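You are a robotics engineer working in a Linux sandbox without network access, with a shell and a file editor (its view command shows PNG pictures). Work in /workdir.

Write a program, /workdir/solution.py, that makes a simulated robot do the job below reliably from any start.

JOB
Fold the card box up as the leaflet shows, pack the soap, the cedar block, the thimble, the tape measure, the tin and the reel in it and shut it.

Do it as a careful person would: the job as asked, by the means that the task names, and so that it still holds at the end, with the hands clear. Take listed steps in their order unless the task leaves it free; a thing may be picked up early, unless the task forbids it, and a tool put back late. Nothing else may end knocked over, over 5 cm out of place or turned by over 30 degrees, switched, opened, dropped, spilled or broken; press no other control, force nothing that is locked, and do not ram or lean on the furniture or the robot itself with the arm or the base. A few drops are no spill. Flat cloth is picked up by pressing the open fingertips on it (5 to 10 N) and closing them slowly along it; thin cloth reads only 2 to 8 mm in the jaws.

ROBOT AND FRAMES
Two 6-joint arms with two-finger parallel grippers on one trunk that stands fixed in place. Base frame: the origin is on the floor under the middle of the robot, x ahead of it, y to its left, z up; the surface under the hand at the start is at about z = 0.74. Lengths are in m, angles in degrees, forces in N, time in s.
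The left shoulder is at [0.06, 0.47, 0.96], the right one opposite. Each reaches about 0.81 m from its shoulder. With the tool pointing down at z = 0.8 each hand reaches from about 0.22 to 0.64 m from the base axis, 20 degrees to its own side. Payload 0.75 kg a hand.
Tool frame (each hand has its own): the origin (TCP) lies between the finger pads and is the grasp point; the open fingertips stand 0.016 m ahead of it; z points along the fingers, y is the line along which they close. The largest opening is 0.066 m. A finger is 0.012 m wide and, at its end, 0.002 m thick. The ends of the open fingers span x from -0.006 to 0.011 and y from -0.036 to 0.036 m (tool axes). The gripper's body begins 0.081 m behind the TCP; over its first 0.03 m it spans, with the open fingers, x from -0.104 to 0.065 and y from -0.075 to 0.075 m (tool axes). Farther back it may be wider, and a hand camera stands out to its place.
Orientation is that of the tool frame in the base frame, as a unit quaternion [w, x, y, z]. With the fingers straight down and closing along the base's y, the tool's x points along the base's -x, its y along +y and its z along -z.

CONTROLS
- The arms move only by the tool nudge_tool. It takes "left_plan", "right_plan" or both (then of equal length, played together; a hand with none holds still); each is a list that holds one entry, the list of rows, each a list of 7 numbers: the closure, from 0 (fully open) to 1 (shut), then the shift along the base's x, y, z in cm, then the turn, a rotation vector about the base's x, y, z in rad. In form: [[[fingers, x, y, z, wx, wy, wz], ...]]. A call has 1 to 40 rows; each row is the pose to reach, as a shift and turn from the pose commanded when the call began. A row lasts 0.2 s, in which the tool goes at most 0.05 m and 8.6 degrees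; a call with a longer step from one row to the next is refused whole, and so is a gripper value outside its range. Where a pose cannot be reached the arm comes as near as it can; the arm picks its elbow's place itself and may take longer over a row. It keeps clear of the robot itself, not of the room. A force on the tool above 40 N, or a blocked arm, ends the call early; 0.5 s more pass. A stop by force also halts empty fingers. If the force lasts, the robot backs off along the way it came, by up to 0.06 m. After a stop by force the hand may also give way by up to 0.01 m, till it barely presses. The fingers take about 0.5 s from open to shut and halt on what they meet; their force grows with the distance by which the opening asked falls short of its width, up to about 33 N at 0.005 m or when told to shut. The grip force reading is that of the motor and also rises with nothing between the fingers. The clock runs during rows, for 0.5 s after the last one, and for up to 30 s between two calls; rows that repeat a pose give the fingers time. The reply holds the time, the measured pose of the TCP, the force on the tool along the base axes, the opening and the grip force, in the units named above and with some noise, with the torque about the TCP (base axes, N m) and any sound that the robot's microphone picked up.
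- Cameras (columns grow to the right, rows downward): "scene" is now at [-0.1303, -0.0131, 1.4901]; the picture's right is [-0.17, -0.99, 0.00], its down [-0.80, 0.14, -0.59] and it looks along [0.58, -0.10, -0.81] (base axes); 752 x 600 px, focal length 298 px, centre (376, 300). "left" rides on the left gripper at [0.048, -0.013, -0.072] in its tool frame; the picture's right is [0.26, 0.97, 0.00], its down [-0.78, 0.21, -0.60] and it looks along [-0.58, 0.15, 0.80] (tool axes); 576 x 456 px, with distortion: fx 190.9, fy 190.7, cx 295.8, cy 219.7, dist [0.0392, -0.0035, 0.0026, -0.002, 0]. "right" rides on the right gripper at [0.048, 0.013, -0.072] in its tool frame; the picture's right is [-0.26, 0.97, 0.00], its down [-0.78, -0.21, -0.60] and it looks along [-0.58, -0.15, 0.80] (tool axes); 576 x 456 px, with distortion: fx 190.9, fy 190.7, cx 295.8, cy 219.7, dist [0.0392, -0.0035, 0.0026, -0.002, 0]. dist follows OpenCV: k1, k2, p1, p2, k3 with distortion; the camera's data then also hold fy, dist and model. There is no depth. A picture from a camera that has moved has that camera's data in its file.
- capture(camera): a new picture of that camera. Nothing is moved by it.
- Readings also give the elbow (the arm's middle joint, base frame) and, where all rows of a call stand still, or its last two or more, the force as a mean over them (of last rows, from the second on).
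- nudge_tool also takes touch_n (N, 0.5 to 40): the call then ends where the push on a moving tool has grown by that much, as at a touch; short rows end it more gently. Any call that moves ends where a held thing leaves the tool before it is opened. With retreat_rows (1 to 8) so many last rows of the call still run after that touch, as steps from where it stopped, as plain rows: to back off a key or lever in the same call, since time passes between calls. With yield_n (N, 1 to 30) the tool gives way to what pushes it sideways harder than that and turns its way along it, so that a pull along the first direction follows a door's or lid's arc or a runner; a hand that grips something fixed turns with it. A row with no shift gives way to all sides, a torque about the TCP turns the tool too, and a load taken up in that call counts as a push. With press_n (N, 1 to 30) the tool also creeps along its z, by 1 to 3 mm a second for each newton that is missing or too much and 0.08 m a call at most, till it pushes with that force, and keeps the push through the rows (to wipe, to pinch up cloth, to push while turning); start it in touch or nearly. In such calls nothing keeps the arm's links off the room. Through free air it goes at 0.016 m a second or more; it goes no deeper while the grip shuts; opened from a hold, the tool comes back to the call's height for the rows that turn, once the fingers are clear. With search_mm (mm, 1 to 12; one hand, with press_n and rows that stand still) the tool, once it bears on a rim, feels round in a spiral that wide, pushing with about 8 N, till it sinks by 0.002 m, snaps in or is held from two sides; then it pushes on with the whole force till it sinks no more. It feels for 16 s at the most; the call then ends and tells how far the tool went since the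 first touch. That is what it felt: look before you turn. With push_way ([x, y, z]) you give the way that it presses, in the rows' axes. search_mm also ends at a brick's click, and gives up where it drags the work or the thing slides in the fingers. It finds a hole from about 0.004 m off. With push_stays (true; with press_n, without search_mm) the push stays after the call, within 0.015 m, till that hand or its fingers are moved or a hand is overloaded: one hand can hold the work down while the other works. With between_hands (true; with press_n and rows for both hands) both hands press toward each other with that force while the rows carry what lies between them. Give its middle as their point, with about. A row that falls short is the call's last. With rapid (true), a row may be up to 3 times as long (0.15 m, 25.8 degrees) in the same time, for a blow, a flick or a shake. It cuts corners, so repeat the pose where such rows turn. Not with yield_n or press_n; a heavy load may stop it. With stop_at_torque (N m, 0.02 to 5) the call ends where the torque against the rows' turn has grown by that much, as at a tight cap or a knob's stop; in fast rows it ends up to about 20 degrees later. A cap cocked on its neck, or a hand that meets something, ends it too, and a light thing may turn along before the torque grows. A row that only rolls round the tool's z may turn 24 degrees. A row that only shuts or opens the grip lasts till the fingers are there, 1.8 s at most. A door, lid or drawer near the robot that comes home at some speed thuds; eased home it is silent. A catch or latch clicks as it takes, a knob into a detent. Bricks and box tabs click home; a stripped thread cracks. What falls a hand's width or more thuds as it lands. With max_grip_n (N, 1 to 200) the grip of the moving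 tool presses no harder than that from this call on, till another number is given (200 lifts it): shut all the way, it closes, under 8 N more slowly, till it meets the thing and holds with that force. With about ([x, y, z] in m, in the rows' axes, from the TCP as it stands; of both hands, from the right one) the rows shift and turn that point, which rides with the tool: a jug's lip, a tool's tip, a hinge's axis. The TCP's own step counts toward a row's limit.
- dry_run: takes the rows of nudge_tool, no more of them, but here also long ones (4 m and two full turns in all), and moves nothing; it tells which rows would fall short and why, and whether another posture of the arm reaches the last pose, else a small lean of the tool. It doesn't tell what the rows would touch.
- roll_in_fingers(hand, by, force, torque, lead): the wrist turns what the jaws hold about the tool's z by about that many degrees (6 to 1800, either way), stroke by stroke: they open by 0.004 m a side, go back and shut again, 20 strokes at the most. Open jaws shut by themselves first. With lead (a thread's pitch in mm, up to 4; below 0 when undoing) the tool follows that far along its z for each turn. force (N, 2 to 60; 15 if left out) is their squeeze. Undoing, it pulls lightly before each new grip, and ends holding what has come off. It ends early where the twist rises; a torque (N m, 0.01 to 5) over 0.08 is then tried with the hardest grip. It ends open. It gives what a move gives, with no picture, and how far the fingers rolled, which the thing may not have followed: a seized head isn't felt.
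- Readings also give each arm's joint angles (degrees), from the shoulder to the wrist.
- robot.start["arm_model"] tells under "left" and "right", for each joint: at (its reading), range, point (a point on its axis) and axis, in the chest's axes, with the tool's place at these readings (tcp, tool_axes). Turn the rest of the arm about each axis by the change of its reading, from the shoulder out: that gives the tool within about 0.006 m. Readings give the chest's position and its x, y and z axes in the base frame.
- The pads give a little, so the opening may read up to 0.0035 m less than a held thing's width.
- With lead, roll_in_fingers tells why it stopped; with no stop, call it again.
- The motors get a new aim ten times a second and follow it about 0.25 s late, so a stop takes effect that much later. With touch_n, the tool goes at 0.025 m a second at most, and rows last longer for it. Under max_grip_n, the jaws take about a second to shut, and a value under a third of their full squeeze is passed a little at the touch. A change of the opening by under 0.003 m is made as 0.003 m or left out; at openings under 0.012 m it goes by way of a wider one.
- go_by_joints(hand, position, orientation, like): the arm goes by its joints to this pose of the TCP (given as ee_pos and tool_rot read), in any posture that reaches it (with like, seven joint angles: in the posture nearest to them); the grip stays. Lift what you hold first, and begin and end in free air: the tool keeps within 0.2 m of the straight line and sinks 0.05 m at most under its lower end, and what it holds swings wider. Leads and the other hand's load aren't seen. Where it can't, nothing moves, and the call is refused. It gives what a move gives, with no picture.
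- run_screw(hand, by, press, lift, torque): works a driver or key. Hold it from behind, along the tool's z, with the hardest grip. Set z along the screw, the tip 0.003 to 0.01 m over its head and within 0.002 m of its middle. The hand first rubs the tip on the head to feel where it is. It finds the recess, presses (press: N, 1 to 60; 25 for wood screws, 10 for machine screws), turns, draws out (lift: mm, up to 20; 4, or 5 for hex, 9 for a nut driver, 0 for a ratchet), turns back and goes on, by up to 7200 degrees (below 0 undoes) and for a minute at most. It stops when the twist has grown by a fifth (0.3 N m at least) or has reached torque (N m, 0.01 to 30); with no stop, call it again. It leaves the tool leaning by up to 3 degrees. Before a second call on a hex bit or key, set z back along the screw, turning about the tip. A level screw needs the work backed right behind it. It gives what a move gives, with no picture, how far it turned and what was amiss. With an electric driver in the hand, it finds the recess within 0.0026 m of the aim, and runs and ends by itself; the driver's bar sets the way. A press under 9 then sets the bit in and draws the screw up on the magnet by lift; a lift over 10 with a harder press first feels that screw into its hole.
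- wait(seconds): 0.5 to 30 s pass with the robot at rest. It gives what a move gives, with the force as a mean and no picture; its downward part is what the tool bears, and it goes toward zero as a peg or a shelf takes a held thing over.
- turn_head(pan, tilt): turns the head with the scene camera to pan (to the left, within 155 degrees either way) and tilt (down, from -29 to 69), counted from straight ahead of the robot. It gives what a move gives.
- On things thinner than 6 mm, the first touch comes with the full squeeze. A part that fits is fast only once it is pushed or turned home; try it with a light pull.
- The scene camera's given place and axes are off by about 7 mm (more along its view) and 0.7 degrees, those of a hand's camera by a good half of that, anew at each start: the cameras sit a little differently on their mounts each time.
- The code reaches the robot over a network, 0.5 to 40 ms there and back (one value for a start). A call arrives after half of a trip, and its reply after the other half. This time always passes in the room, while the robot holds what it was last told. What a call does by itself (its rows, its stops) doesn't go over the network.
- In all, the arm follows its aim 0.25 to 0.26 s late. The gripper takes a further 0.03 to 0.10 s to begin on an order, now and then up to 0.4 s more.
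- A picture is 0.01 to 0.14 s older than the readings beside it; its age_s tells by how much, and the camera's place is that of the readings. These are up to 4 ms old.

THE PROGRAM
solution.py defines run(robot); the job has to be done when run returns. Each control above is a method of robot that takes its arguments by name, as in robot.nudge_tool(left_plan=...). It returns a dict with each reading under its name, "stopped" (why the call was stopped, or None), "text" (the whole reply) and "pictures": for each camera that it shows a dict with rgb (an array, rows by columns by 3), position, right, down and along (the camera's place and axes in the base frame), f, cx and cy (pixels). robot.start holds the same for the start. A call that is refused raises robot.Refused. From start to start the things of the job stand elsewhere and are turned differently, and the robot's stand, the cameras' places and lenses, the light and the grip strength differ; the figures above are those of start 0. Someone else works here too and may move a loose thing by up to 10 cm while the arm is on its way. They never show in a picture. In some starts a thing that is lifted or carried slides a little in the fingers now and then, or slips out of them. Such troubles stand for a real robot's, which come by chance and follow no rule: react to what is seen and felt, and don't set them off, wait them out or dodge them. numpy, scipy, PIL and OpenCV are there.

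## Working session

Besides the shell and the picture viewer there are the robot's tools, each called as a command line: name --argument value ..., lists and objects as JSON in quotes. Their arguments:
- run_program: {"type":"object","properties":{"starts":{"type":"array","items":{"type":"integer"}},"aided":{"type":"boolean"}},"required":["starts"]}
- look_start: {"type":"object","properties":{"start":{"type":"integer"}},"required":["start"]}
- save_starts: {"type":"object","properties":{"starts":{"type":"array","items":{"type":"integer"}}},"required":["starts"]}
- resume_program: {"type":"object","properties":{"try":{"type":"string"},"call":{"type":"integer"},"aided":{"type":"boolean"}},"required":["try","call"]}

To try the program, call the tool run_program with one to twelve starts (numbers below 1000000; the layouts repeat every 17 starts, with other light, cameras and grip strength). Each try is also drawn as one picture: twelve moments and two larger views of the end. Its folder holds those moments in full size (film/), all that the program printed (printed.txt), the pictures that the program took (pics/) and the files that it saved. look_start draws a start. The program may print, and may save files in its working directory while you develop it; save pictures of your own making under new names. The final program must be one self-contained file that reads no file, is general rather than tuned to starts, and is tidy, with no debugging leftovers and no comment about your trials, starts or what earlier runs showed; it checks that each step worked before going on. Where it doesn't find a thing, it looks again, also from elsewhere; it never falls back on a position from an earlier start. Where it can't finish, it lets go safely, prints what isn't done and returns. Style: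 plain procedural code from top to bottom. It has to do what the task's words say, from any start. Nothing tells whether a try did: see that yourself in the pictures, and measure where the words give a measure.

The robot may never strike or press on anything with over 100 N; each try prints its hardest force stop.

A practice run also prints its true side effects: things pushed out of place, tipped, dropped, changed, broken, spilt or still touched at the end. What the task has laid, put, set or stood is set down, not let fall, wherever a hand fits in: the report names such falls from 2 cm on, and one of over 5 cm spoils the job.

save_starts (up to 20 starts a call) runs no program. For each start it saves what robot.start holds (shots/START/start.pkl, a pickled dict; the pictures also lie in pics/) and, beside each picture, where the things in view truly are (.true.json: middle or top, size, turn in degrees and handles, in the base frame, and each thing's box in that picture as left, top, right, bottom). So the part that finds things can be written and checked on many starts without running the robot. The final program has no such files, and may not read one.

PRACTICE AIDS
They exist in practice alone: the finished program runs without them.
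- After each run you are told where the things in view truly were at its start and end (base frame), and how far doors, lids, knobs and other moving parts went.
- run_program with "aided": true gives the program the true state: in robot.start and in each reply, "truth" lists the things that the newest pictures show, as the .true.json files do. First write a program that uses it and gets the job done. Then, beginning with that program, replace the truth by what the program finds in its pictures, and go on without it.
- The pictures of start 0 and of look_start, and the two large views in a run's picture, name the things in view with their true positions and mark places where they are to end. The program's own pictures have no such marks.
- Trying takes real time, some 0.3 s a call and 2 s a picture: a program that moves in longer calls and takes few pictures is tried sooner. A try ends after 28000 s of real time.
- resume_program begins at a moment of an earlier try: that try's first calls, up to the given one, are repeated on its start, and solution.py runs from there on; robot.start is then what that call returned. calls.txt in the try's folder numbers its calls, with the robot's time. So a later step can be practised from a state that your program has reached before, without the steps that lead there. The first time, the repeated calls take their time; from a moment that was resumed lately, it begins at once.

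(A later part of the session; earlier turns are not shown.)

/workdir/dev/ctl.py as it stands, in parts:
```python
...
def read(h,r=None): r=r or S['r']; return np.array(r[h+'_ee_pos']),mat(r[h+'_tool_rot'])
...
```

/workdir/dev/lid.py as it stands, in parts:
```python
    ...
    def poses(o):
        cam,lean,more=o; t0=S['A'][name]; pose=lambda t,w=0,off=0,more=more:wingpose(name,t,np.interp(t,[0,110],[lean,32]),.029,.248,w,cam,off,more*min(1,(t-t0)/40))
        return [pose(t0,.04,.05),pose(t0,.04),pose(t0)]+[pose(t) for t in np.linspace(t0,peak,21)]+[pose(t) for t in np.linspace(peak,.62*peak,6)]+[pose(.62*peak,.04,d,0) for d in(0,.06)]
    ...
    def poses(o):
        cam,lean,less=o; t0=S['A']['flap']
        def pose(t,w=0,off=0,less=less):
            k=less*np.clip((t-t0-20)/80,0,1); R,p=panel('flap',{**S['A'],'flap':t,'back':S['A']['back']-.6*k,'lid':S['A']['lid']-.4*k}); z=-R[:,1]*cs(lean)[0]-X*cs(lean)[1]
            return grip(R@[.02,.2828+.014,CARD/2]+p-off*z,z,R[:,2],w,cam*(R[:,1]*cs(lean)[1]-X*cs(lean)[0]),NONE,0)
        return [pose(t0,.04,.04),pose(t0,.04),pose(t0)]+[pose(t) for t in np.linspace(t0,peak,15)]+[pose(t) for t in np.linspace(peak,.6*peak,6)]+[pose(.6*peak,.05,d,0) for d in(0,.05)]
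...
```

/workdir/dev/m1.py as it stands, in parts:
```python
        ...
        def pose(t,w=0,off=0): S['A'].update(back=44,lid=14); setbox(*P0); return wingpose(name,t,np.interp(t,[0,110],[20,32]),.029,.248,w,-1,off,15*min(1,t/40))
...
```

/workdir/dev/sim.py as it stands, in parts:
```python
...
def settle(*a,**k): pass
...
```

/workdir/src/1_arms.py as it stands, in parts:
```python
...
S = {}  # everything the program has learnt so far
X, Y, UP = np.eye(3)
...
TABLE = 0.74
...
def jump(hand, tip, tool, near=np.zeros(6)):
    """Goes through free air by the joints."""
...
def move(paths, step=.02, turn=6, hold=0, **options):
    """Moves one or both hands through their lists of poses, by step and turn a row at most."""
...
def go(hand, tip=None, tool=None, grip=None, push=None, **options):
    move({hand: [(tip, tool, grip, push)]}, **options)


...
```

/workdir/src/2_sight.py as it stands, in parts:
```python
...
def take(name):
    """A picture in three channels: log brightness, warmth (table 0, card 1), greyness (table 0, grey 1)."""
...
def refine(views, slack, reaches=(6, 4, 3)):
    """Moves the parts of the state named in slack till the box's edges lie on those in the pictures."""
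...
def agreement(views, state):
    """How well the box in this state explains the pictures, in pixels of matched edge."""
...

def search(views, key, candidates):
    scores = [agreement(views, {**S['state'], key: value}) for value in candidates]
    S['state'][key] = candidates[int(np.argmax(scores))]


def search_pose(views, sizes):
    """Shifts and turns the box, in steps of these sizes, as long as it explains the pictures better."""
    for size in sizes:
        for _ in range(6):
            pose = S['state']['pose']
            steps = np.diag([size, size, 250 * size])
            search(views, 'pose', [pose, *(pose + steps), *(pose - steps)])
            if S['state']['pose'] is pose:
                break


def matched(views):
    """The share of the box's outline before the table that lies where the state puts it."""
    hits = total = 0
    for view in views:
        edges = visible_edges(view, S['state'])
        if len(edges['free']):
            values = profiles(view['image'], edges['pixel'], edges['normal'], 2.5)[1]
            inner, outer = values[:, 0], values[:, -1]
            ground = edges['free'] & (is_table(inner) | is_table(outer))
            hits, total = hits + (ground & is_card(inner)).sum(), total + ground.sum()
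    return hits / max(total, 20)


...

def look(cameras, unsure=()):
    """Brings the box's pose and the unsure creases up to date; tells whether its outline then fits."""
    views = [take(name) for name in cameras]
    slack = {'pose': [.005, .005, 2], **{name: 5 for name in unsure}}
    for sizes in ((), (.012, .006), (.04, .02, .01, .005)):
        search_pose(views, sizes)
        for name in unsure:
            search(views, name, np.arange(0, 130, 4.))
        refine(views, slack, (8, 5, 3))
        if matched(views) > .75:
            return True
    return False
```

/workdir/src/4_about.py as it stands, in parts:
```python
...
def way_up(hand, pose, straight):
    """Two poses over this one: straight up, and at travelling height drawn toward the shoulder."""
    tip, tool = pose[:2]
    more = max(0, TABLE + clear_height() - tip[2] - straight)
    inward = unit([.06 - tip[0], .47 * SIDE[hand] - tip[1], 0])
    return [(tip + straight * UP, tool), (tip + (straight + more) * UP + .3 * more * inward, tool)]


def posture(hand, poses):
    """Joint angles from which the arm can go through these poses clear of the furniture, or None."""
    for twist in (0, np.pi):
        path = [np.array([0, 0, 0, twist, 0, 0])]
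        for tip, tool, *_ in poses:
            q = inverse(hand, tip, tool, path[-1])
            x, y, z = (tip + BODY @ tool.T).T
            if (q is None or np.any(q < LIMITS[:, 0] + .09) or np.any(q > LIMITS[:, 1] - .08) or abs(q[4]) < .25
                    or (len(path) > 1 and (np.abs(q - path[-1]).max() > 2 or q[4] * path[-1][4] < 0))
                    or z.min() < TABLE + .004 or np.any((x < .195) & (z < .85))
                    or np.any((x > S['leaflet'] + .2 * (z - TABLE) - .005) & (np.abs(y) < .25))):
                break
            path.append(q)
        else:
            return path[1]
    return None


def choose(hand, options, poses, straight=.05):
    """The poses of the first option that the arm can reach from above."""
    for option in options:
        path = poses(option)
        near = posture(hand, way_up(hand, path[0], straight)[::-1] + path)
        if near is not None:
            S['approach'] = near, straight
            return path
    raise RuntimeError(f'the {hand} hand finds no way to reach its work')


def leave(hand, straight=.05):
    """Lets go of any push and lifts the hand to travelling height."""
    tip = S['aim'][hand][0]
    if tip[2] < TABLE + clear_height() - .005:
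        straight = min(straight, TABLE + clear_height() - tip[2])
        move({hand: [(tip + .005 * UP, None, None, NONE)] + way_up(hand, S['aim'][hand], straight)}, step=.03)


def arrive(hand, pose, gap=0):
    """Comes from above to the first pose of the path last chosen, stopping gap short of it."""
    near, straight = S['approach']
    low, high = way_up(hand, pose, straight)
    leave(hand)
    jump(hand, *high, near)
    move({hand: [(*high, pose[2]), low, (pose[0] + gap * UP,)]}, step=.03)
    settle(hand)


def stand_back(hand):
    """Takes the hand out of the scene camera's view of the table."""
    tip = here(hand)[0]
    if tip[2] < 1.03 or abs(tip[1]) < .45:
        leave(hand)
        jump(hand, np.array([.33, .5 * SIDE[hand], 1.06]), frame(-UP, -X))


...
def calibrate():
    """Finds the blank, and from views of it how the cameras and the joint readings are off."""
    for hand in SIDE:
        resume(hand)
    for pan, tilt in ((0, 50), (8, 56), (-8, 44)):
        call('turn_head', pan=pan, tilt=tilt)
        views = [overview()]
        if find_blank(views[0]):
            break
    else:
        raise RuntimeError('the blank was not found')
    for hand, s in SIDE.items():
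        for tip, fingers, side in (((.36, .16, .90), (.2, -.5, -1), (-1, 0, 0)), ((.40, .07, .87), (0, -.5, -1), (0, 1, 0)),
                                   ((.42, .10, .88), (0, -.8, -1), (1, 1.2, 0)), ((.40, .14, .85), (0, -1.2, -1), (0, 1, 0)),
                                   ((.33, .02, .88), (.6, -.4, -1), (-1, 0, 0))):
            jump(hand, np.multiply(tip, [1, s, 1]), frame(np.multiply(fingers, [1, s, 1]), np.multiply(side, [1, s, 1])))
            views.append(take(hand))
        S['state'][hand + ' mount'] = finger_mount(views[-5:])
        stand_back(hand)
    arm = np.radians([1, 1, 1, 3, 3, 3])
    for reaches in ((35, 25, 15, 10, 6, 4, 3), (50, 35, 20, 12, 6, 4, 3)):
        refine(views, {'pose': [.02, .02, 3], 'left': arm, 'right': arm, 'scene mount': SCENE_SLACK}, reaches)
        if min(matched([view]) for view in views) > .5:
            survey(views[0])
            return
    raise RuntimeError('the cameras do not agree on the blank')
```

```bash
cd /workdir; for r in 040 041 042 044 045 046; do echo == $r; grep -A40 -E "front up|start" runs/${r}_start7/log.txt | awk '/front up/{p=1} {a[NR]=$0} END{s=1; for(i=1;i<=NR;i++) if(a[i]~/front up/) s=i; for(i=s;i<=NR;i++) print a[i]}' | sed -E 's/; nBE 8[0-9]\??//; s/; fBE 8[0-9]\??//; s/\| 0\.4[0-9]+ 0\.0[0-9]+ -?[0-9.]+ 0\.74[0-9] 0$//; s/err \[[^]]*\] //' | cut -c1-110 | tail -26; done
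```

```text
== 040
64  l tip [  0.6 -85.3  61.3] F [ 2.4 -4.6  4.7] w 0.0392
66 roll | front 70; inner 13; nS 92; nFE 89; fS 73?; fFE 85 
67  l tip [  6.7 -73.7  59.1] F [ 0.1 -1.9  0.7] w 0.0448
69 roll | front 80; inner 13; nS 92; nFE 89; fS 73?; fFE 86 
70  l tip [  8.3 -82.8  27.8] F [ 1.9 -1.6  0.1] w 0.0448
72 roll | front 51; inner 13; nS 92; nFE 89; fS 73?; fFE 86 
73  l tip [  7.7 -73.4  26.8] F [ 1.1 -4.9  1.9] w 0.0322
75 roll | front 73; inner 13; nS 92; nFE 89; fS 73?; fFE 86 
76  l tip [  8.3 -72.4  22.5] F [ 0.8 -4.5  1. ] w 0.0318
78 roll | front 72; inner 13; nS 92; nFE 89; fS 73?; fFE 86 
79  l tip [  8.5 -72.7  19.2] F [ 1.6 -4.7  1.2] w 0.0296
81 roll | front 74; inner 13; nS 92; nFE 89; fS 73?; fFE 86 
82  l tip [  8.  -73.2  15. ] F [ 2.4 -5.2  1.4] w 0.0248
84 roll | front 77; inner 13; nS 92; nFE 89; fS 73; fFE 86 
85  l tip [  7.7 -74.9  12.8] F [ 3.5 -6.1  2. ] w 0.0192
87 roll | front 82; inner 13; nS 92; nFE 89; fS 73; fFE 87 
88  l tip [  6.6 -76.9  11. ] F [-0.1 -2.1  8.1] w 0.0111
90 roll | front 87; inner 14; nS 92; nFE 90; fS 73; fFE 89 
91  l tip [  5.7 -79.4  11.6] F [-0.6 -3.8  7.7] w 0.0022
94 squeezed | front 89; top -4; inner 12; nS 92; nFE 90; fS 73?; fFE 89 
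95  l tip [  6.9 -81.   11.6] F [ 1.  -0.4  8.6] w 0.0022
97 down | front 89; top -2; inner 11; nS 92; nFE 90; fS 73?; fFE 89 
98  l tip [  6.8 -81.   11.5] F [ 0.4  0.1 19.5] w 0.0022
100 down | front 88; top -2; inner 11; nS 92; nFE 90; fS 73?; fFE 89 
105 done | front 75; top 2; inner 15; nS 92; nFE 89; fS 73?; fFE 85 
111  | front 51; inner 15; nS 81; nFE 89; fS 73; fFE 85 
== 041
5 start | nBE 87; fS 73; fFE 85 
9  | nS 72?; nFE 89; fS 73; fFE 85 
   chose 25
15 clamp r tip [103.7  14.3  21.4] F [ 0.2 -0.2  0.4] w 0.0019
18 clamped | nS 72; nFE 89; fS 73; fFE 85 
== 042
49  l tip [ -3.7 -90.9  65. ] F [ 4.5 -8.2 13. ] w 0.0389
51 roll | front 64; top 4; nS 91; nFE 89; fS 73?; fFE 85 
52  l tip [  5.8 -75.7  61.9] F [ 0.3 -4.9  9.8] w 0.044
54 roll | front 78; top 4; nS 92; nFE 89; fS 73?; fFE 85 
55  l tip [  7.7 -86.   26.3] F [ 1.9 -2.6  0.5] w 0.0448
57 roll | front 51; top 4; nS 92; nFE 89; fS 73?; fFE 86 
58  l tip [  9.3 -75.2  25.6] F [ 1.5 -3.8  1.7] w 0.0322
60 roll | front 67; top 4; nS 92; nFE 89; fS 73?; fFE 86 
61  l tip [  9.6 -73.8  21.6] F [ 1.5 -3.7  1.2] w 0.0318
63 roll | front 69; top 4; nS 92; nFE 89; fS 73?; fFE 86 
64  l tip [ 10.2 -73.7  16.1] F [ 2.1 -4.4  1.5] w 0.0296
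66 roll | front 70; top 4; nS 92; nFE 89; fS 73?; fFE 86 
67  l tip [  9.9 -74.2  13.9] F [ 3.1 -3.9  2.4] w 0.0248
69 roll | front 75; top 4; nS 92; nFE 89; fS 73?; fFE 86 
70  l tip [  9.2 -75.2  11.5] F [ 4.6 -7.1  3.7] w 0.0189
72 roll | front 82; top 4; nS 92; nFE 89; fS 73?; fFE 87 
73  l tip [  8.8 -78.   11.4] F [ 1.4 -3.2 11.6] w 0.0111
75 roll | front 84; top 2; nS 92; nFE 89; fS 73?; fFE 87 
76  l tip [  8.1 -80.   11.3] F [ 0.6 -4.3  9.5] w 0.0022
79 squeezed | front 88; inner -4; nS 92; nFE 90; fS 73?; fFE 89 
80  l tip [  9.  -80.9  11.3] F [ 2.3  0.3 10.3] w 0.0022
82 down | front 88; inner -4; nS 92; nFE 90; fS 73?; fFE 89 
83  l tip [  8.9 -81.   11.3] F [ 1.3  1.6 19.9] w 0.0022
85 down | front 88; inner -4; nS 92; nFE 90; fS 73?; fFE 89 
90 done | front 76; top 6; inner 2; nS 92; nFE 89; fS 73?; fFE 85 
96  | front 51; top 5; nS 81; nFE 89; fS 73; fFE 85 
== 044
== 045
311 start | front 90; top 68; inner 112; nS 92; nFE 90; fS 88; fFE 90 
313  l tip [  3.6 -77.1  26.4] F [-0.2 -0.2 -2.1] w 0.0085
313  r tip [94.4 14.3 23.5] F [1.  0.  1.4] w 0.0019
316  | front 90; top 68; inner 112; nS 92; nFE 90?; fS 88; fFE 90? 
317  l tip [  3.4 -76.8  25.1] F [ 1.5 -2.4 19.9] w 0.0085
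319 down | front 90; top 68; inner 112; nS 92; nFE 90?; fS 88; fFE 90? 
320  l tip [  3.6 -77.3  16.7] F [-3.   3.2 17.4] w 0.0089
322 down | front 90; top 68; inner 112; nS 92; nFE 90?; fS 88; fFE 90? 
323  l tip [  7.6 -78.8   2.9] F [-4.   6.5 18.4] w 0.0089
325 down | front 90; top 68; inner 112; nS 92; nFE 90?; fS 88; fFE 90? 
326  l tip [  8.4 -78.2   2.7] F [-2.2  3.   3. ] w 0.0081
328 hard | front 90; top 68; inner 112; nS 92; nFE 90?; fS 88; fFE 90? 
MARK hard 328
334  | front 90; top 68; inner 112; nS 92; nFE 90?; fS 88; fFE 90? 
   chose 30
340  r tip [ 79.7 -77.8  61. ] F [ 0.2  0.9 -0.7] w 0.0
341  r tip [ 81.3 -76.5  52.3] F [ 1.2  1.7 10.7] w 0.0
343 press | front 90; top 69; inner 111; nS 92; nFE 90?; fS 88; fFE 90? | 0.4212 0.0334 -179.8 0.743 1
344  r tip [ 81.2 -75.7  52.1] F [ 0.3  3.  20.3] w 0.0
346 press | front 90; top 69; inner 111; nS 92; nFE 90?; fS 88; fFE 90? | 0.4211 0.0337 -179.8 0.743 1
350 open | front 90; top 70; inner 109; nS 92; nFE 90?; fS 88; fFE 90? 
355 done | front 88; top 54; inner 103; nS 88; nFE 90?; fS 88; fFE 90? | 0.4271 0.0411 181.0 0.811 14
== 046
```

```bash
cd /workdir; for r in 044 046; do echo == $r; ls runs/${r}_start7 | tr '\n' ' '; sed -E 's/; nBE 8[0-9]\??//; s/; fBE 8[0-9]\??//; s/\| 0\.4[0-9]+ 0\.0[0-9]+ -?[0-9.]+ 0\.74[0-9] 0$//; s/err \[[^]]*\] //' runs/${r}_start7/log.txt | cut -c1-110 | tail -32; done; sed -n '/^def roll(/,/^def run/p' runs/044_start7/solution.py | grep -v ^STATE | cut -c1-240
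```

```text
== 044
calls.txt film film.png log.pkl log.txt marks.pkl pics printed.txt solution.py 249  l tip [-38.9 -90.7  60.8] F [ 1.9 -2.8  2.7] w 0.0451
251 roll | front 90; top 7; inner 2; nS 92; nFE 90; fS 73; fFE 91 
252  l tip [-36.  -76.3  48.9] F [ 0.4 -4.6  4.6] w 0.0559
254 roll | front 91; top 35; inner 12; nS 91; nFE 109; fS 74; fFE 101 
255  l tip [-32.2 -74.8  37.2] F [ 4.9 -6.7 11.9] w 0.0555
257 roll | front 91; top 75; inner 12; nS 91; nFE 111; fS 86; fFE 112 
258  l tip [-27.9 -53.5  33.5] F [ 1.6 -2.6  1.1] w 0.0659
260 roll | front 90; top 75; inner 8; nS 91; nFE 101; fS 86; fFE 103 
STOP 261 stopped in row 4 (left hand): the held thing left the tool; the commanded pose is now the measured on
   ! 261 stopped in row 4 (left hand): the held thing left the tool; the commanded pose is now the measured on
261  l tip [-27.9 -59.1  26. ] F [-1.1 -0.4  2.4] w 0.0533
263 roll | front 79; top 90; inner 19; nS 92; nFE 89; fS 90; fFE 91 
264  l tip [-30.6 -60.7  26. ] F [ 3.9 -4.4 -1.6] w 0.0481
266 roll | front 79; top 78; inner 40; nS 92; nFE 89; fS 90; fFE 89 | 0.4211 0.0336 179.0 0.744 1
267  l tip [-27.6 -63.3  24.6] F [ 3.6 -3.7 -1. ] w 0.044
269 roll | front 81; top 65; inner 62; nS 92; nFE 89; fS 90; fFE 89 | 0.4223 0.0333 179.1 0.745 2
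270  l tip [-24.7 -65.7  20.4] F [-2.2  3.5 -1.4] w 0.0425
272 roll | front 80; top 56; inner 72; nS 92; nFE 89; fS 90; fFE 89 
273  l tip [-26.  -67.3  19.6] F [ 1.4  5.9 -3.6] w 0.0407
276 squeezed | front 81; top 45; inner 86; nS 91; nFE 89; fS 90; fFE 89 
MARK squeezed 276
277  l tip [-22.5 -70.   12.7] F [-0.9  6.1  5.8] w 0.0355
279 down | front 84; top 31; inner 108; nS 91; nFE 89; fS 90; fFE 89 
284 done | front 83; top 36; inner 99; back 4; nS 92; nFE 90; fS 90; fFE 89 | 0.4261 0.0488 -178.7 0.789 17
290  | front 86; top 37; inner 106; back -2; nS 91; nFE 89; fS 90; fFE 89? | 0.4398 0.0441 -178.3 0.834 17
MARK rolled 290
== 046
calls.txt film film.png log.pkl log.txt pics printed.txt solution.py 329  l tip [  4.8 -78.9   9.5] F [-2.3  4.  -6.1] w 0.0089
335  | front 90; top 68; inner 112; nS 92; nFE 90?; fS 88; fFE 90? | 0.4274 0.0357 -179.4 0.753 2
   chose 30
342  r tip [ 69.2 -74.4  61.3] F [0.3 2.3 0.5] w 0.0
343  r tip [ 74.5 -68.7  34.6] F [-1.1  0.7  2.8] w 0.0
343  l tip [  4.9 -78.2  16.1] F [-0.5  1.6 -2.1] w 0.0089
344 press | front 90; top 68; inner 112; nS 92; nFE 90?; fS 88; fFE 90? | 0.4299 0.0369 -179.2 0.753 5
345  r tip [ 77.  -62.2  26.2] F [-3.2 -3.2  9.4] w 0.0
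345  l tip [  8.1 -76.3  16.3] F [ 0.1  2.  -2.3] w 0.0089
346 press | front 90; top 67; inner 113; back 2; nS 88; nFE 90?; fS 88; fFE 90? | 0.4293 0.0359 -179.0 0.753 7
347  r tip [ 69.6 -50.4  10.4] F [-6.9 -3.8 13.4] w 0.0
347  l tip [  8.9 -75.1  18.4] F [1.  1.  2.1] w 0.0089
348 press | front 90; top 67; inner 113; back 2; nS 88; nFE 90?; fS 88; fFE 90? | 0.4269 0.0338 -180.0 0.755 8
349  l tip [  8.1 -76.7  18.8] F [ 1.6  1.5 -1.9] w 0.0204
350 open | front 89; top 61; inner 109; back 2; nS 88; nFE 90?; fS 88; fFE 90? | 0.4248 0.0358 -179.4 0.756 9
351  r tip [ 67.1 -49.5   7.7] F [-3.1  0.   2.7] w 0.0
352 ease | front 89; top 60; inner 108; back 2; nS 88; nFE 90?; fS 88; fFE 90? | 0.4239 0.0365 -179.2 0.756 9
353  r tip [ 71.1 -55.5   9.4] F [-1.4 -1.3 -1.9] w 0.0
354 ease | front 89; top 59; inner 106; back 2; nS 88; nFE 90?; fS 88; fFE 90? | 0.4189 0.0387 178.5 0.756 8
355  r tip [ 69.  -55.4  16.1] F [-1.7 -1.7 -1.9] w 0.0
356 ease | front 89; top 59; inner 106; nS 88; nFE 90?; fS 88; fFE 90? | 0.4189 0.0398 177.8 0.755 6
357  r tip [ 69.4 -56.5  20.9] F [-0.8  0.3 -1.1] w 0.0
358 ease | front 89; top 59; inner 106; nS 88; nFE 90?; fS 88; fFE 90? | 0.4188 0.0400 177.8 0.753 4
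364 done | front 52; top 37; inner 66; nS 81; nFE 87; fS 79; fFE 90? 
def roll(x=-.04):
    F,B=S['F'],S['B']
    def pose(front,top,inner,r,e,w,push,fy,back=0):
        R,p=panel('inner',{'front':front,'top':top,'inner':inner}); p=R@[x,-.1365-r,-back]+p; c,s=cs(e); f=R[:,2]*push; f[1]=max(f[1],fy)
        if w<.02: w=w+(p[1]+.083)/s
        return grip(p,Y*c-UP*s,-Y*s-UP*c,w,X,f)
    f0,t0=S['A']['front'],S['A']['top']+S['A']['inner']
    P=[pose(f0,t0,0,.02,38,.045,0,0,.016)]+[pose(f,t0,0,.02,38,.045,3,0) for f in np.linspace(f0,90,5)]
    Q=[pose(90,t,10,.02,np.interp(t,[20,85],[38,60]),.056,8,7) for t in np.linspace(t0,88,10)]
    O=[pose(90,88,12,r,65,.066,6,9) for r in(.028,.038)]
    D=[pose(90,88,i,.038,np.interp(i,[10,70],[65,90]),np.interp(i,[20,50,90],[.012,.002,0]),np.interp(i,[30,80],[7,2]),np.interp(i,[15,50],[7,4])) for i in np.linspace(15,90,16)]
    arrive(F,(P[0][0]-V(0,.04,0),)+P[0][1:],.06)
    for seg in [P,Q[:5],Q[5:],O]+[D[i:i+4] for i in range(0,16,4)]:
        both(F,seg,step=.006,max_grip_n=200); status(F); look('roll',(F,B))
    go(F,g=1,f=NONE,hold=5); status(F); look('squeezed'); mark('squeezed')
    go(F,f=-25*UP,hold=3,max_grip_n=14); status(F); look('down',(F,B))
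    go(F,g=.6,f=NONE,hold=2); leave(F); look('done'); unclamp(B); look()
def run(robot):
```

```bash
cd /workdir
python3 - <<'EOF'
p='/workdir/src/2_sight.py'; s=open(p).read()
old=s[s.index("def search(views, key, candidates):"):s.index("def search_pose(")]
s=s.replace(old,'''def search(views, key, candidates, handicaps=0):
    scores = np.array([agreement(views, {**S['state'], key: value}) for value in candidates]) - handicaps
    S['state'][key] = candidates[scores.argmax()]


''')
s=s.replace("    return hits / max(total, 20)\n","    return (hits + 4) / (total + 5)\n")
i=s.index('def look(cameras')
s=s[:i]+'''def look(cameras, expected={}):
    """Brings the box's pose up to date, and the creases for which an expected angle is given."""
    views = [take(name) for name in cameras]
    S['state'].update(expected)
    angles = np.arange(0, 130, 4.)
    for sizes in ((), (.012, .006), (.04, .02, .01, .005)):
        search_pose(views, sizes)
        for name, angle in expected.items():
            search(views, name, angles, .3 * np.minimum(np.abs(angles - angle), 30))
        refine(views, {'pose': [.005, .005, 2], **dict.fromkeys(expected, 5)}, (8, 5, 3))
        share = matched(views)
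        if share > .7 or 'scene' not in cameras:
            break
    if share < .45:
        raise RuntimeError('the box is not as expected')
    return share


'''
open(p,'w').write(s)

p='/workdir/src/4_about.py'; s=open(p).read()
s=s.replace("or z.min() < TABLE + .004 or","or q[2] < .38 or z.min() < TABLE + .004 or")
old=s[s.index("def choose(hand"):s.index("def leave(")]
s=s.replace(old,'')
old=s[s.index("def arrive(hand"):s.index("def stand_back(")]
s=s.replace(old,'''def arrive(hand, pose, near, straight):
    """Comes to a halt this far straight over the pose."""
    low, high = way_up(hand, pose, straight)
    leave(hand)
    jump(hand, *high, near)
    move({hand: [(*high, pose[2]), low]}, step=.03)


def choose(hand, options, poses, straight=.05):
    """The first option whose poses the arm can reach from above, and the posture for it."""
    for option in options:
        path = poses(option)
        near = posture(hand, way_up(hand, path[0], straight)[::-1] + path)
        if near is not None:
            return option, near
    raise RuntimeError(f'the {hand} hand finds no way to reach its work')


def approach(hand, options, poses, gap=0, straight=.05):
    """Takes the hand to gap over the start of a path, which a look from nearby corrects; returns that path."""
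    option, near = choose(hand, options, poses, straight)
    arrive(hand, poses(option)[0], near, straight)
    before = S['state']['pose']
    look([hand])
    if np.linalg.norm((S['state']['pose'] - before)[:2]) > .015:
        raise RuntimeError('the box has moved')
    path = poses(option)
    go(hand, path[0][0] + gap * UP, path[0][1])
    settle(hand)
    return path


''')
s=s.replace("    arm = np.radians([1, 1, 1, 3, 3, 3])","    arm = np.radians([1, .5, .5, 3, 3, 3])")
open(p,'w').write(s)
EOF
grep -n "at(\|toward(" src/*.py | grep def; sed -n '/^def plan_carry/,/^def nearest_hand/p' src/5_things.py | head -3
```

```text
src/5_things.py:3:def at(*point):
src/5_things.py:8:def toward(vector):
def plan_carry(name, hand, places, line, height):
    """A grasp and a path to one of the places, where the thing lies along line (degrees), or None."""
    spot = S['spots'][name]
```

```bash
cd /workdir; for r in 035 036 037 038 039; do echo == $r; awk '/front up/{p=1} p' runs/${r}_start7/log.txt | grep -vE "^ +!|^STOP" | sed -E 's/; nBE 8[0-9]\??//; s/; fBE 8[0-9]\??//; s/\| 0\.4[0-9]+ 0\.0[0-9]+ -?[0-9.]+ 0\.74[0-9] 0$//; s/err \[[^]]*\] //' | paste - - | cut -c1-170 | tail -14; done; sed -n '/^def run(/,$p' runs/045_start7/solution.py | grep -v ^STATE | cut -c1-200 | head -8; head -3 runs/045_start7/printed.txt; sed -n 300,312p runs/045_start7/calls.txt
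```

```text
== 035
76 front up | front 52; top 12; nS 70; nFE 93?; fS 73; fFE 91 	80  l tip [  1.6 -91.4  80.4] F [ 2.2 -2.   1.1] w 0.0204
82 roll | front 83; top 14; inner 2; nS 70?; nFE 93; fS 73; fFE 91 	83  l tip [  4.3 -63.6  75.4] F [ 1.5 -2.8  3.1] w 0.0314
85 roll | front 95; top 22; inner 7; nS 70?; nFE 104; fS 73; fFE 106 	86  l tip [  4.  -51.   64.5] F [ 8.3 -8.8 19. ] w 0.0433
88 roll | front 107; top 22; inner 6; nS 70?; nFE 154; fS 68; fFE 154 	89  l tip [  2.6 -48.9  59.8] F [ 1.6 -1.3 10.1] w 0.0437
91 roll | front 107; top 28; inner 10; nS 70?; nFE 150; fS 64; fFE 150 	92  l tip [  2.  -46.3  54. ] F [ 1.1 -1.9 13.9] w 0.04
94 roll | front 109; top 39; inner 12; nS 70?; nFE 152; fS 62; fFE 152 	95  l tip [  1.8 -43.   46.1] F [ 0.6 -0.8 15.8] w 0.0374
97 roll | front 113; top 55; inner 12; nS 70?; nFE 154; fS 57; fFE 154 	98  l tip [  2.  -43.6  43.5] F [ 0.4  0.5 17.5] w 0.0292
100 roll | front 117; top 56; inner 10; nS 52; nFE 157; fS 57?; fFE 156 	101  l tip [  2.3 -45.5  41.8] F [-0.9  2.2 15.9] w 0.02
103 roll | front 120; top 57; inner 8; nS 47; nFE 158; fS 57?; fFE 158 	104  l tip [  2.9 -49.7  42.6] F [-4.6  8.7 10.7] w 0.0107
106 roll | front 120; top 60; inner 5; nS 45; nFE 152; fS 57?; fFE 152 	107  l tip [  2.9 -49.3  44.9] F [-2.9  7.  12.4] w 0.0
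110 squeezed | front 119; top 54; inner 2; nS 47; nFE 150; fS 57?; fFE 150 	116 done | front 72; top 34; nS 47?; nFE 95; fS 63; fFE 95 
== 036
150 front up | front 51; top 13; nS 91; nFE 89; fS 73?; fFE 85 	154  l tip [  2.  -89.5  79.2] F [ 1.8 -2.5  0.6] w 0.0192
156 roll | front 83; top 16; inner 2; nS 91; nFE 89; fS 73?; fFE 87 	157  l tip [  3.8 -65.2  76.3] F [ 2.5 -2.9  3. ] w 0.0311
159 roll | front 91; top 27; inner 9; nS 91; nFE 90; fS 73?; fFE 97 	160  l tip [ -3.1 -55.4  68.7] F [  9.3 -13.1  23.4] w 0.0433
162 roll | front 92; top 34; inner 8; nS 91; nFE 120; fS 73?; fFE 101 	163  l tip [  2.4 -59.4  65.7] F [ 5.  -6.8 18.4] w 0.0433
165 roll | front 92; top 42; inner 9; nS 91; nFE 119; fS 73?; fFE 104 	166  l tip [  1.8 -57.6  59.3] F [ 5.5 -8.4 23.4] w 0.04
168 roll | front 92; top 58; inner 8; nS 91; nFE 118; fS 78; fFE 110 	169  l tip [  1.6 -56.6  51.6] F [ 4.  -8.6 22.6] w 0.0374
171 roll | front 92; top 76; inner 9; nS 91; nFE 115; fS 86; fFE 114 	172  l tip [  1.8 -58.4  50.1] F [ 5.9 -9.3 27. ] w 0.0311
174 roll | front 92; top 83; inner 6; nS 91; nFE 114; fS 88; fFE 115 	175  l tip [  2.2 -61.3  49.6] F [ 6.6 -9.  26.4] w 0.0215
177 roll | front 92; top 88; inner 2; nS 91; nFE 114; fS 90; fFE 116 	178  l tip [  2.5 -66.3  49.2] F [ 0.9 -2.4 21.3] w 0.0092
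180 roll | front 91; top 91; nS 91; nFE 112; fS 91; fFE 116 	181  l tip [  2.  -69.4  49.5] F [ 0.6 -3.7 20.4] w 0.0
184 squeezed | front 91; top 92; nS 91; nFE 112; fS 91; fFE 116 	190 done | front 52; top 56; nS 92; nFE 89; fS 91?; fFE 86 
== 037
== 038
75 front up | front 51; top 14; nS 92; nFE 89; fS 73?; fFE 85 	79  l tip [  1.5 -90.7  65.3] F [ 2.5 -2.3  1. ] w 0.0596
81 roll | front 88; top 18; inner 3; nS 92; nFE 90; fS 73?; fFE 90 	82  l tip [  4.7 -71.7  55.8] F [ 2.3 -3.5  4.5] w 0.0599
84 roll | front 91; top 40; inner 12; nS 92; nFE 92; fS 73?; fFE 102 	85  l tip [  4.5 -65.1  35. ] F [ 3.9 -2.4  7.2] w 0.0603
87 roll | front 90; top 66; inner 26; nS 92; nFE 92; fS 86; fFE 111 	88  l tip [  4.4 -60.8  33.4] F [ 5.  -8.   9.4] w 0.0451
90 roll | front 90; top 72; inner 33; nS 92; nFE 90; fS 91; fFE 109 	91  l tip [  2.9 -60.6  31.2] F [ 3.5 -8.  12. ] w 0.0411
93 roll | front 90; top 67; inner 48; nS 92; nFE 90; fS 92; fFE 106 	94  l tip [  3.4 -64.8  26.6] F [ 3.5 -6.2  7.5] w 0.0344
96 roll | front 91; top 64; inner 67; nS 92; nFE 96; fS 91; fFE 96 	97  l tip [  3.1 -68.8  22.9] F [ 1.2 -0.7  1.8] w 0.0259
99 roll | front 90; top 67; inner 80; nS 92; nFE 90; fS 88; fFE 90 	100  l tip [ -1.6 -69.   25.3] F [0.1 0.4 1.7] w 0.0192
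102 roll | front 88; top 66; inner 93; nS 92; nFE 90; fS 87; fFE 89 	103  l tip [  4.3 -76.4  25.9] F [ 0.4 -0.2  0.5] w 0.0107
105 roll | front 90; top 67; inner 109; nS 92; nFE 90; fS 88; fFE 90 	106  l tip [  2.7 -77.1  26.3] F [ 0.4 -2.2 -2.9] w 0.0085
109 squeezed | front 90; top 68; inner 112; nS 92; nFE 90?; fS 88; fFE 90? 	115 done | front 52; top 37; inner 66; nS 92; nFE 90; fS 79; fFE 86 | 0.4233 0.0299 178.8 0.74
121  | front 52; top 37; inner 66; nS 81; nFE 89; fS 79; fFE 85 	
== 039
def run(robot):
    begin(robot); S['dq']=DQ7; S['n']=308
    try:
        look('start'); F,B=S['F'],S['B']; sync(F,1); sync(B,1); status(F); status(B); S['press']=5; look()
        for f in(12,22,32):
            go(F,S['aim'][F][0]-.004*UP,f=-f*UP,hold=3,max_grip_n=14); status(F); look('down',(F,B))
        go(F,f=-5*UP,hold=3,max_grip_n=200); status(F); look('hard',(F,B)); mark('hard')
        unclamp(B); look()
300 430.9 s capture
301 430.9 s capture
302 433.5 s nudge_tool
303 433.5 s capture
304 433.5 s capture
305 435.3 s nudge_tool
306 435.3 s capture
307 435.3 s capture
308 435.3 s capture
309 435.3 s capture
310 435.3 s capture
311 435.4 s capture
312 436.1 s go_by_joints
```

```bash
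cd /workdir; sed -n '/^def roll(/,/^def run/p' runs/038_start7/solution.py | grep -v ^STATE | cut -c1-240; sed -n '/^def roll(/,/^def run/p' runs/039_start7/solution.py | grep -v ^STATE | cut -c1-200 | head -3; tail -5 runs/039_start7/log.txt | cut -c1-150
```

```text
def roll():
    F,B=S['F'],S['B']
    def pose(front,top,inner,e,w,push,back=0):
        R,p=panel('inner',{'front':front,'top':top,'inner':inner}); p=R@[0,-.1365-.033,-back]+p; c,s=cs(e)
        if w is None: w=max(.004,(p[1]+.083)/s)
        return grip(p,Y*c-UP*s,-Y*s-UP*c,w,X,R[:,2]*push if w>.055 else 4*Y+UP*R[2,2]*push)
    f0,t0=S['A']['front'],S['A']['top']+S['A']['inner']
    P=[pose(f0,t0,0,40,.06,0,.014)]+[pose(f,t0,0,40,.06,2) for f in np.linspace(f0,90,5)]
    Q=[pose(90,t,5,np.interp(t,[20,85],[42,60]),.06,6) for t in np.linspace(t0,85,10)]
    D=[pose(90,90,i,np.interp(i,[0,80],[60,90]),None,7) for i in np.linspace(5,90,18)]
    arrive(F,P[0],.04)
    for seg in [P,Q[:5],Q[5:]]+[D[i:i+3] for i in range(0,18,3)]:
        both(F,seg,step=.006,max_grip_n=25); status(F); look('roll',(F,B))
    go(F,g=1,hold=5); status(F); look('squeezed'); call('wait',seconds=5)
    p,R=S['aim'][F][:2]; go(F,g=.6,f=NONE,hold=2); leave(F); look('done'); unclamp(B); look()
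def run(robot):
def roll():
    F,B=S['F'],S['B']
    def pose(front,top,inner,r,e,w,push,pull=0,back=0):
57 pinched | nS 92; nFE 89; nBE 87; fS 73?; fFE 85; fBE 85? | 0.4153 0.0367 -179.0 0.741 0
pinch 0 5 10.5 0.0645 [0.0607, 0.0599, 7.2, 0.0396, 0.1, 0.0229, 0.1, 0.0, 0.1]
72  l tip [   7.2 -140.9    9.8] err [  7.2   2.7 -11.1] F [ 1.8 -3.   0.6] w 0.0
76 pinched | nS 92; nFE 89; nBE 87; fS 73?; fFE 85; fBE 85? | 0.4156 0.0367 -178.9 0.741 0
ERR no crack
```

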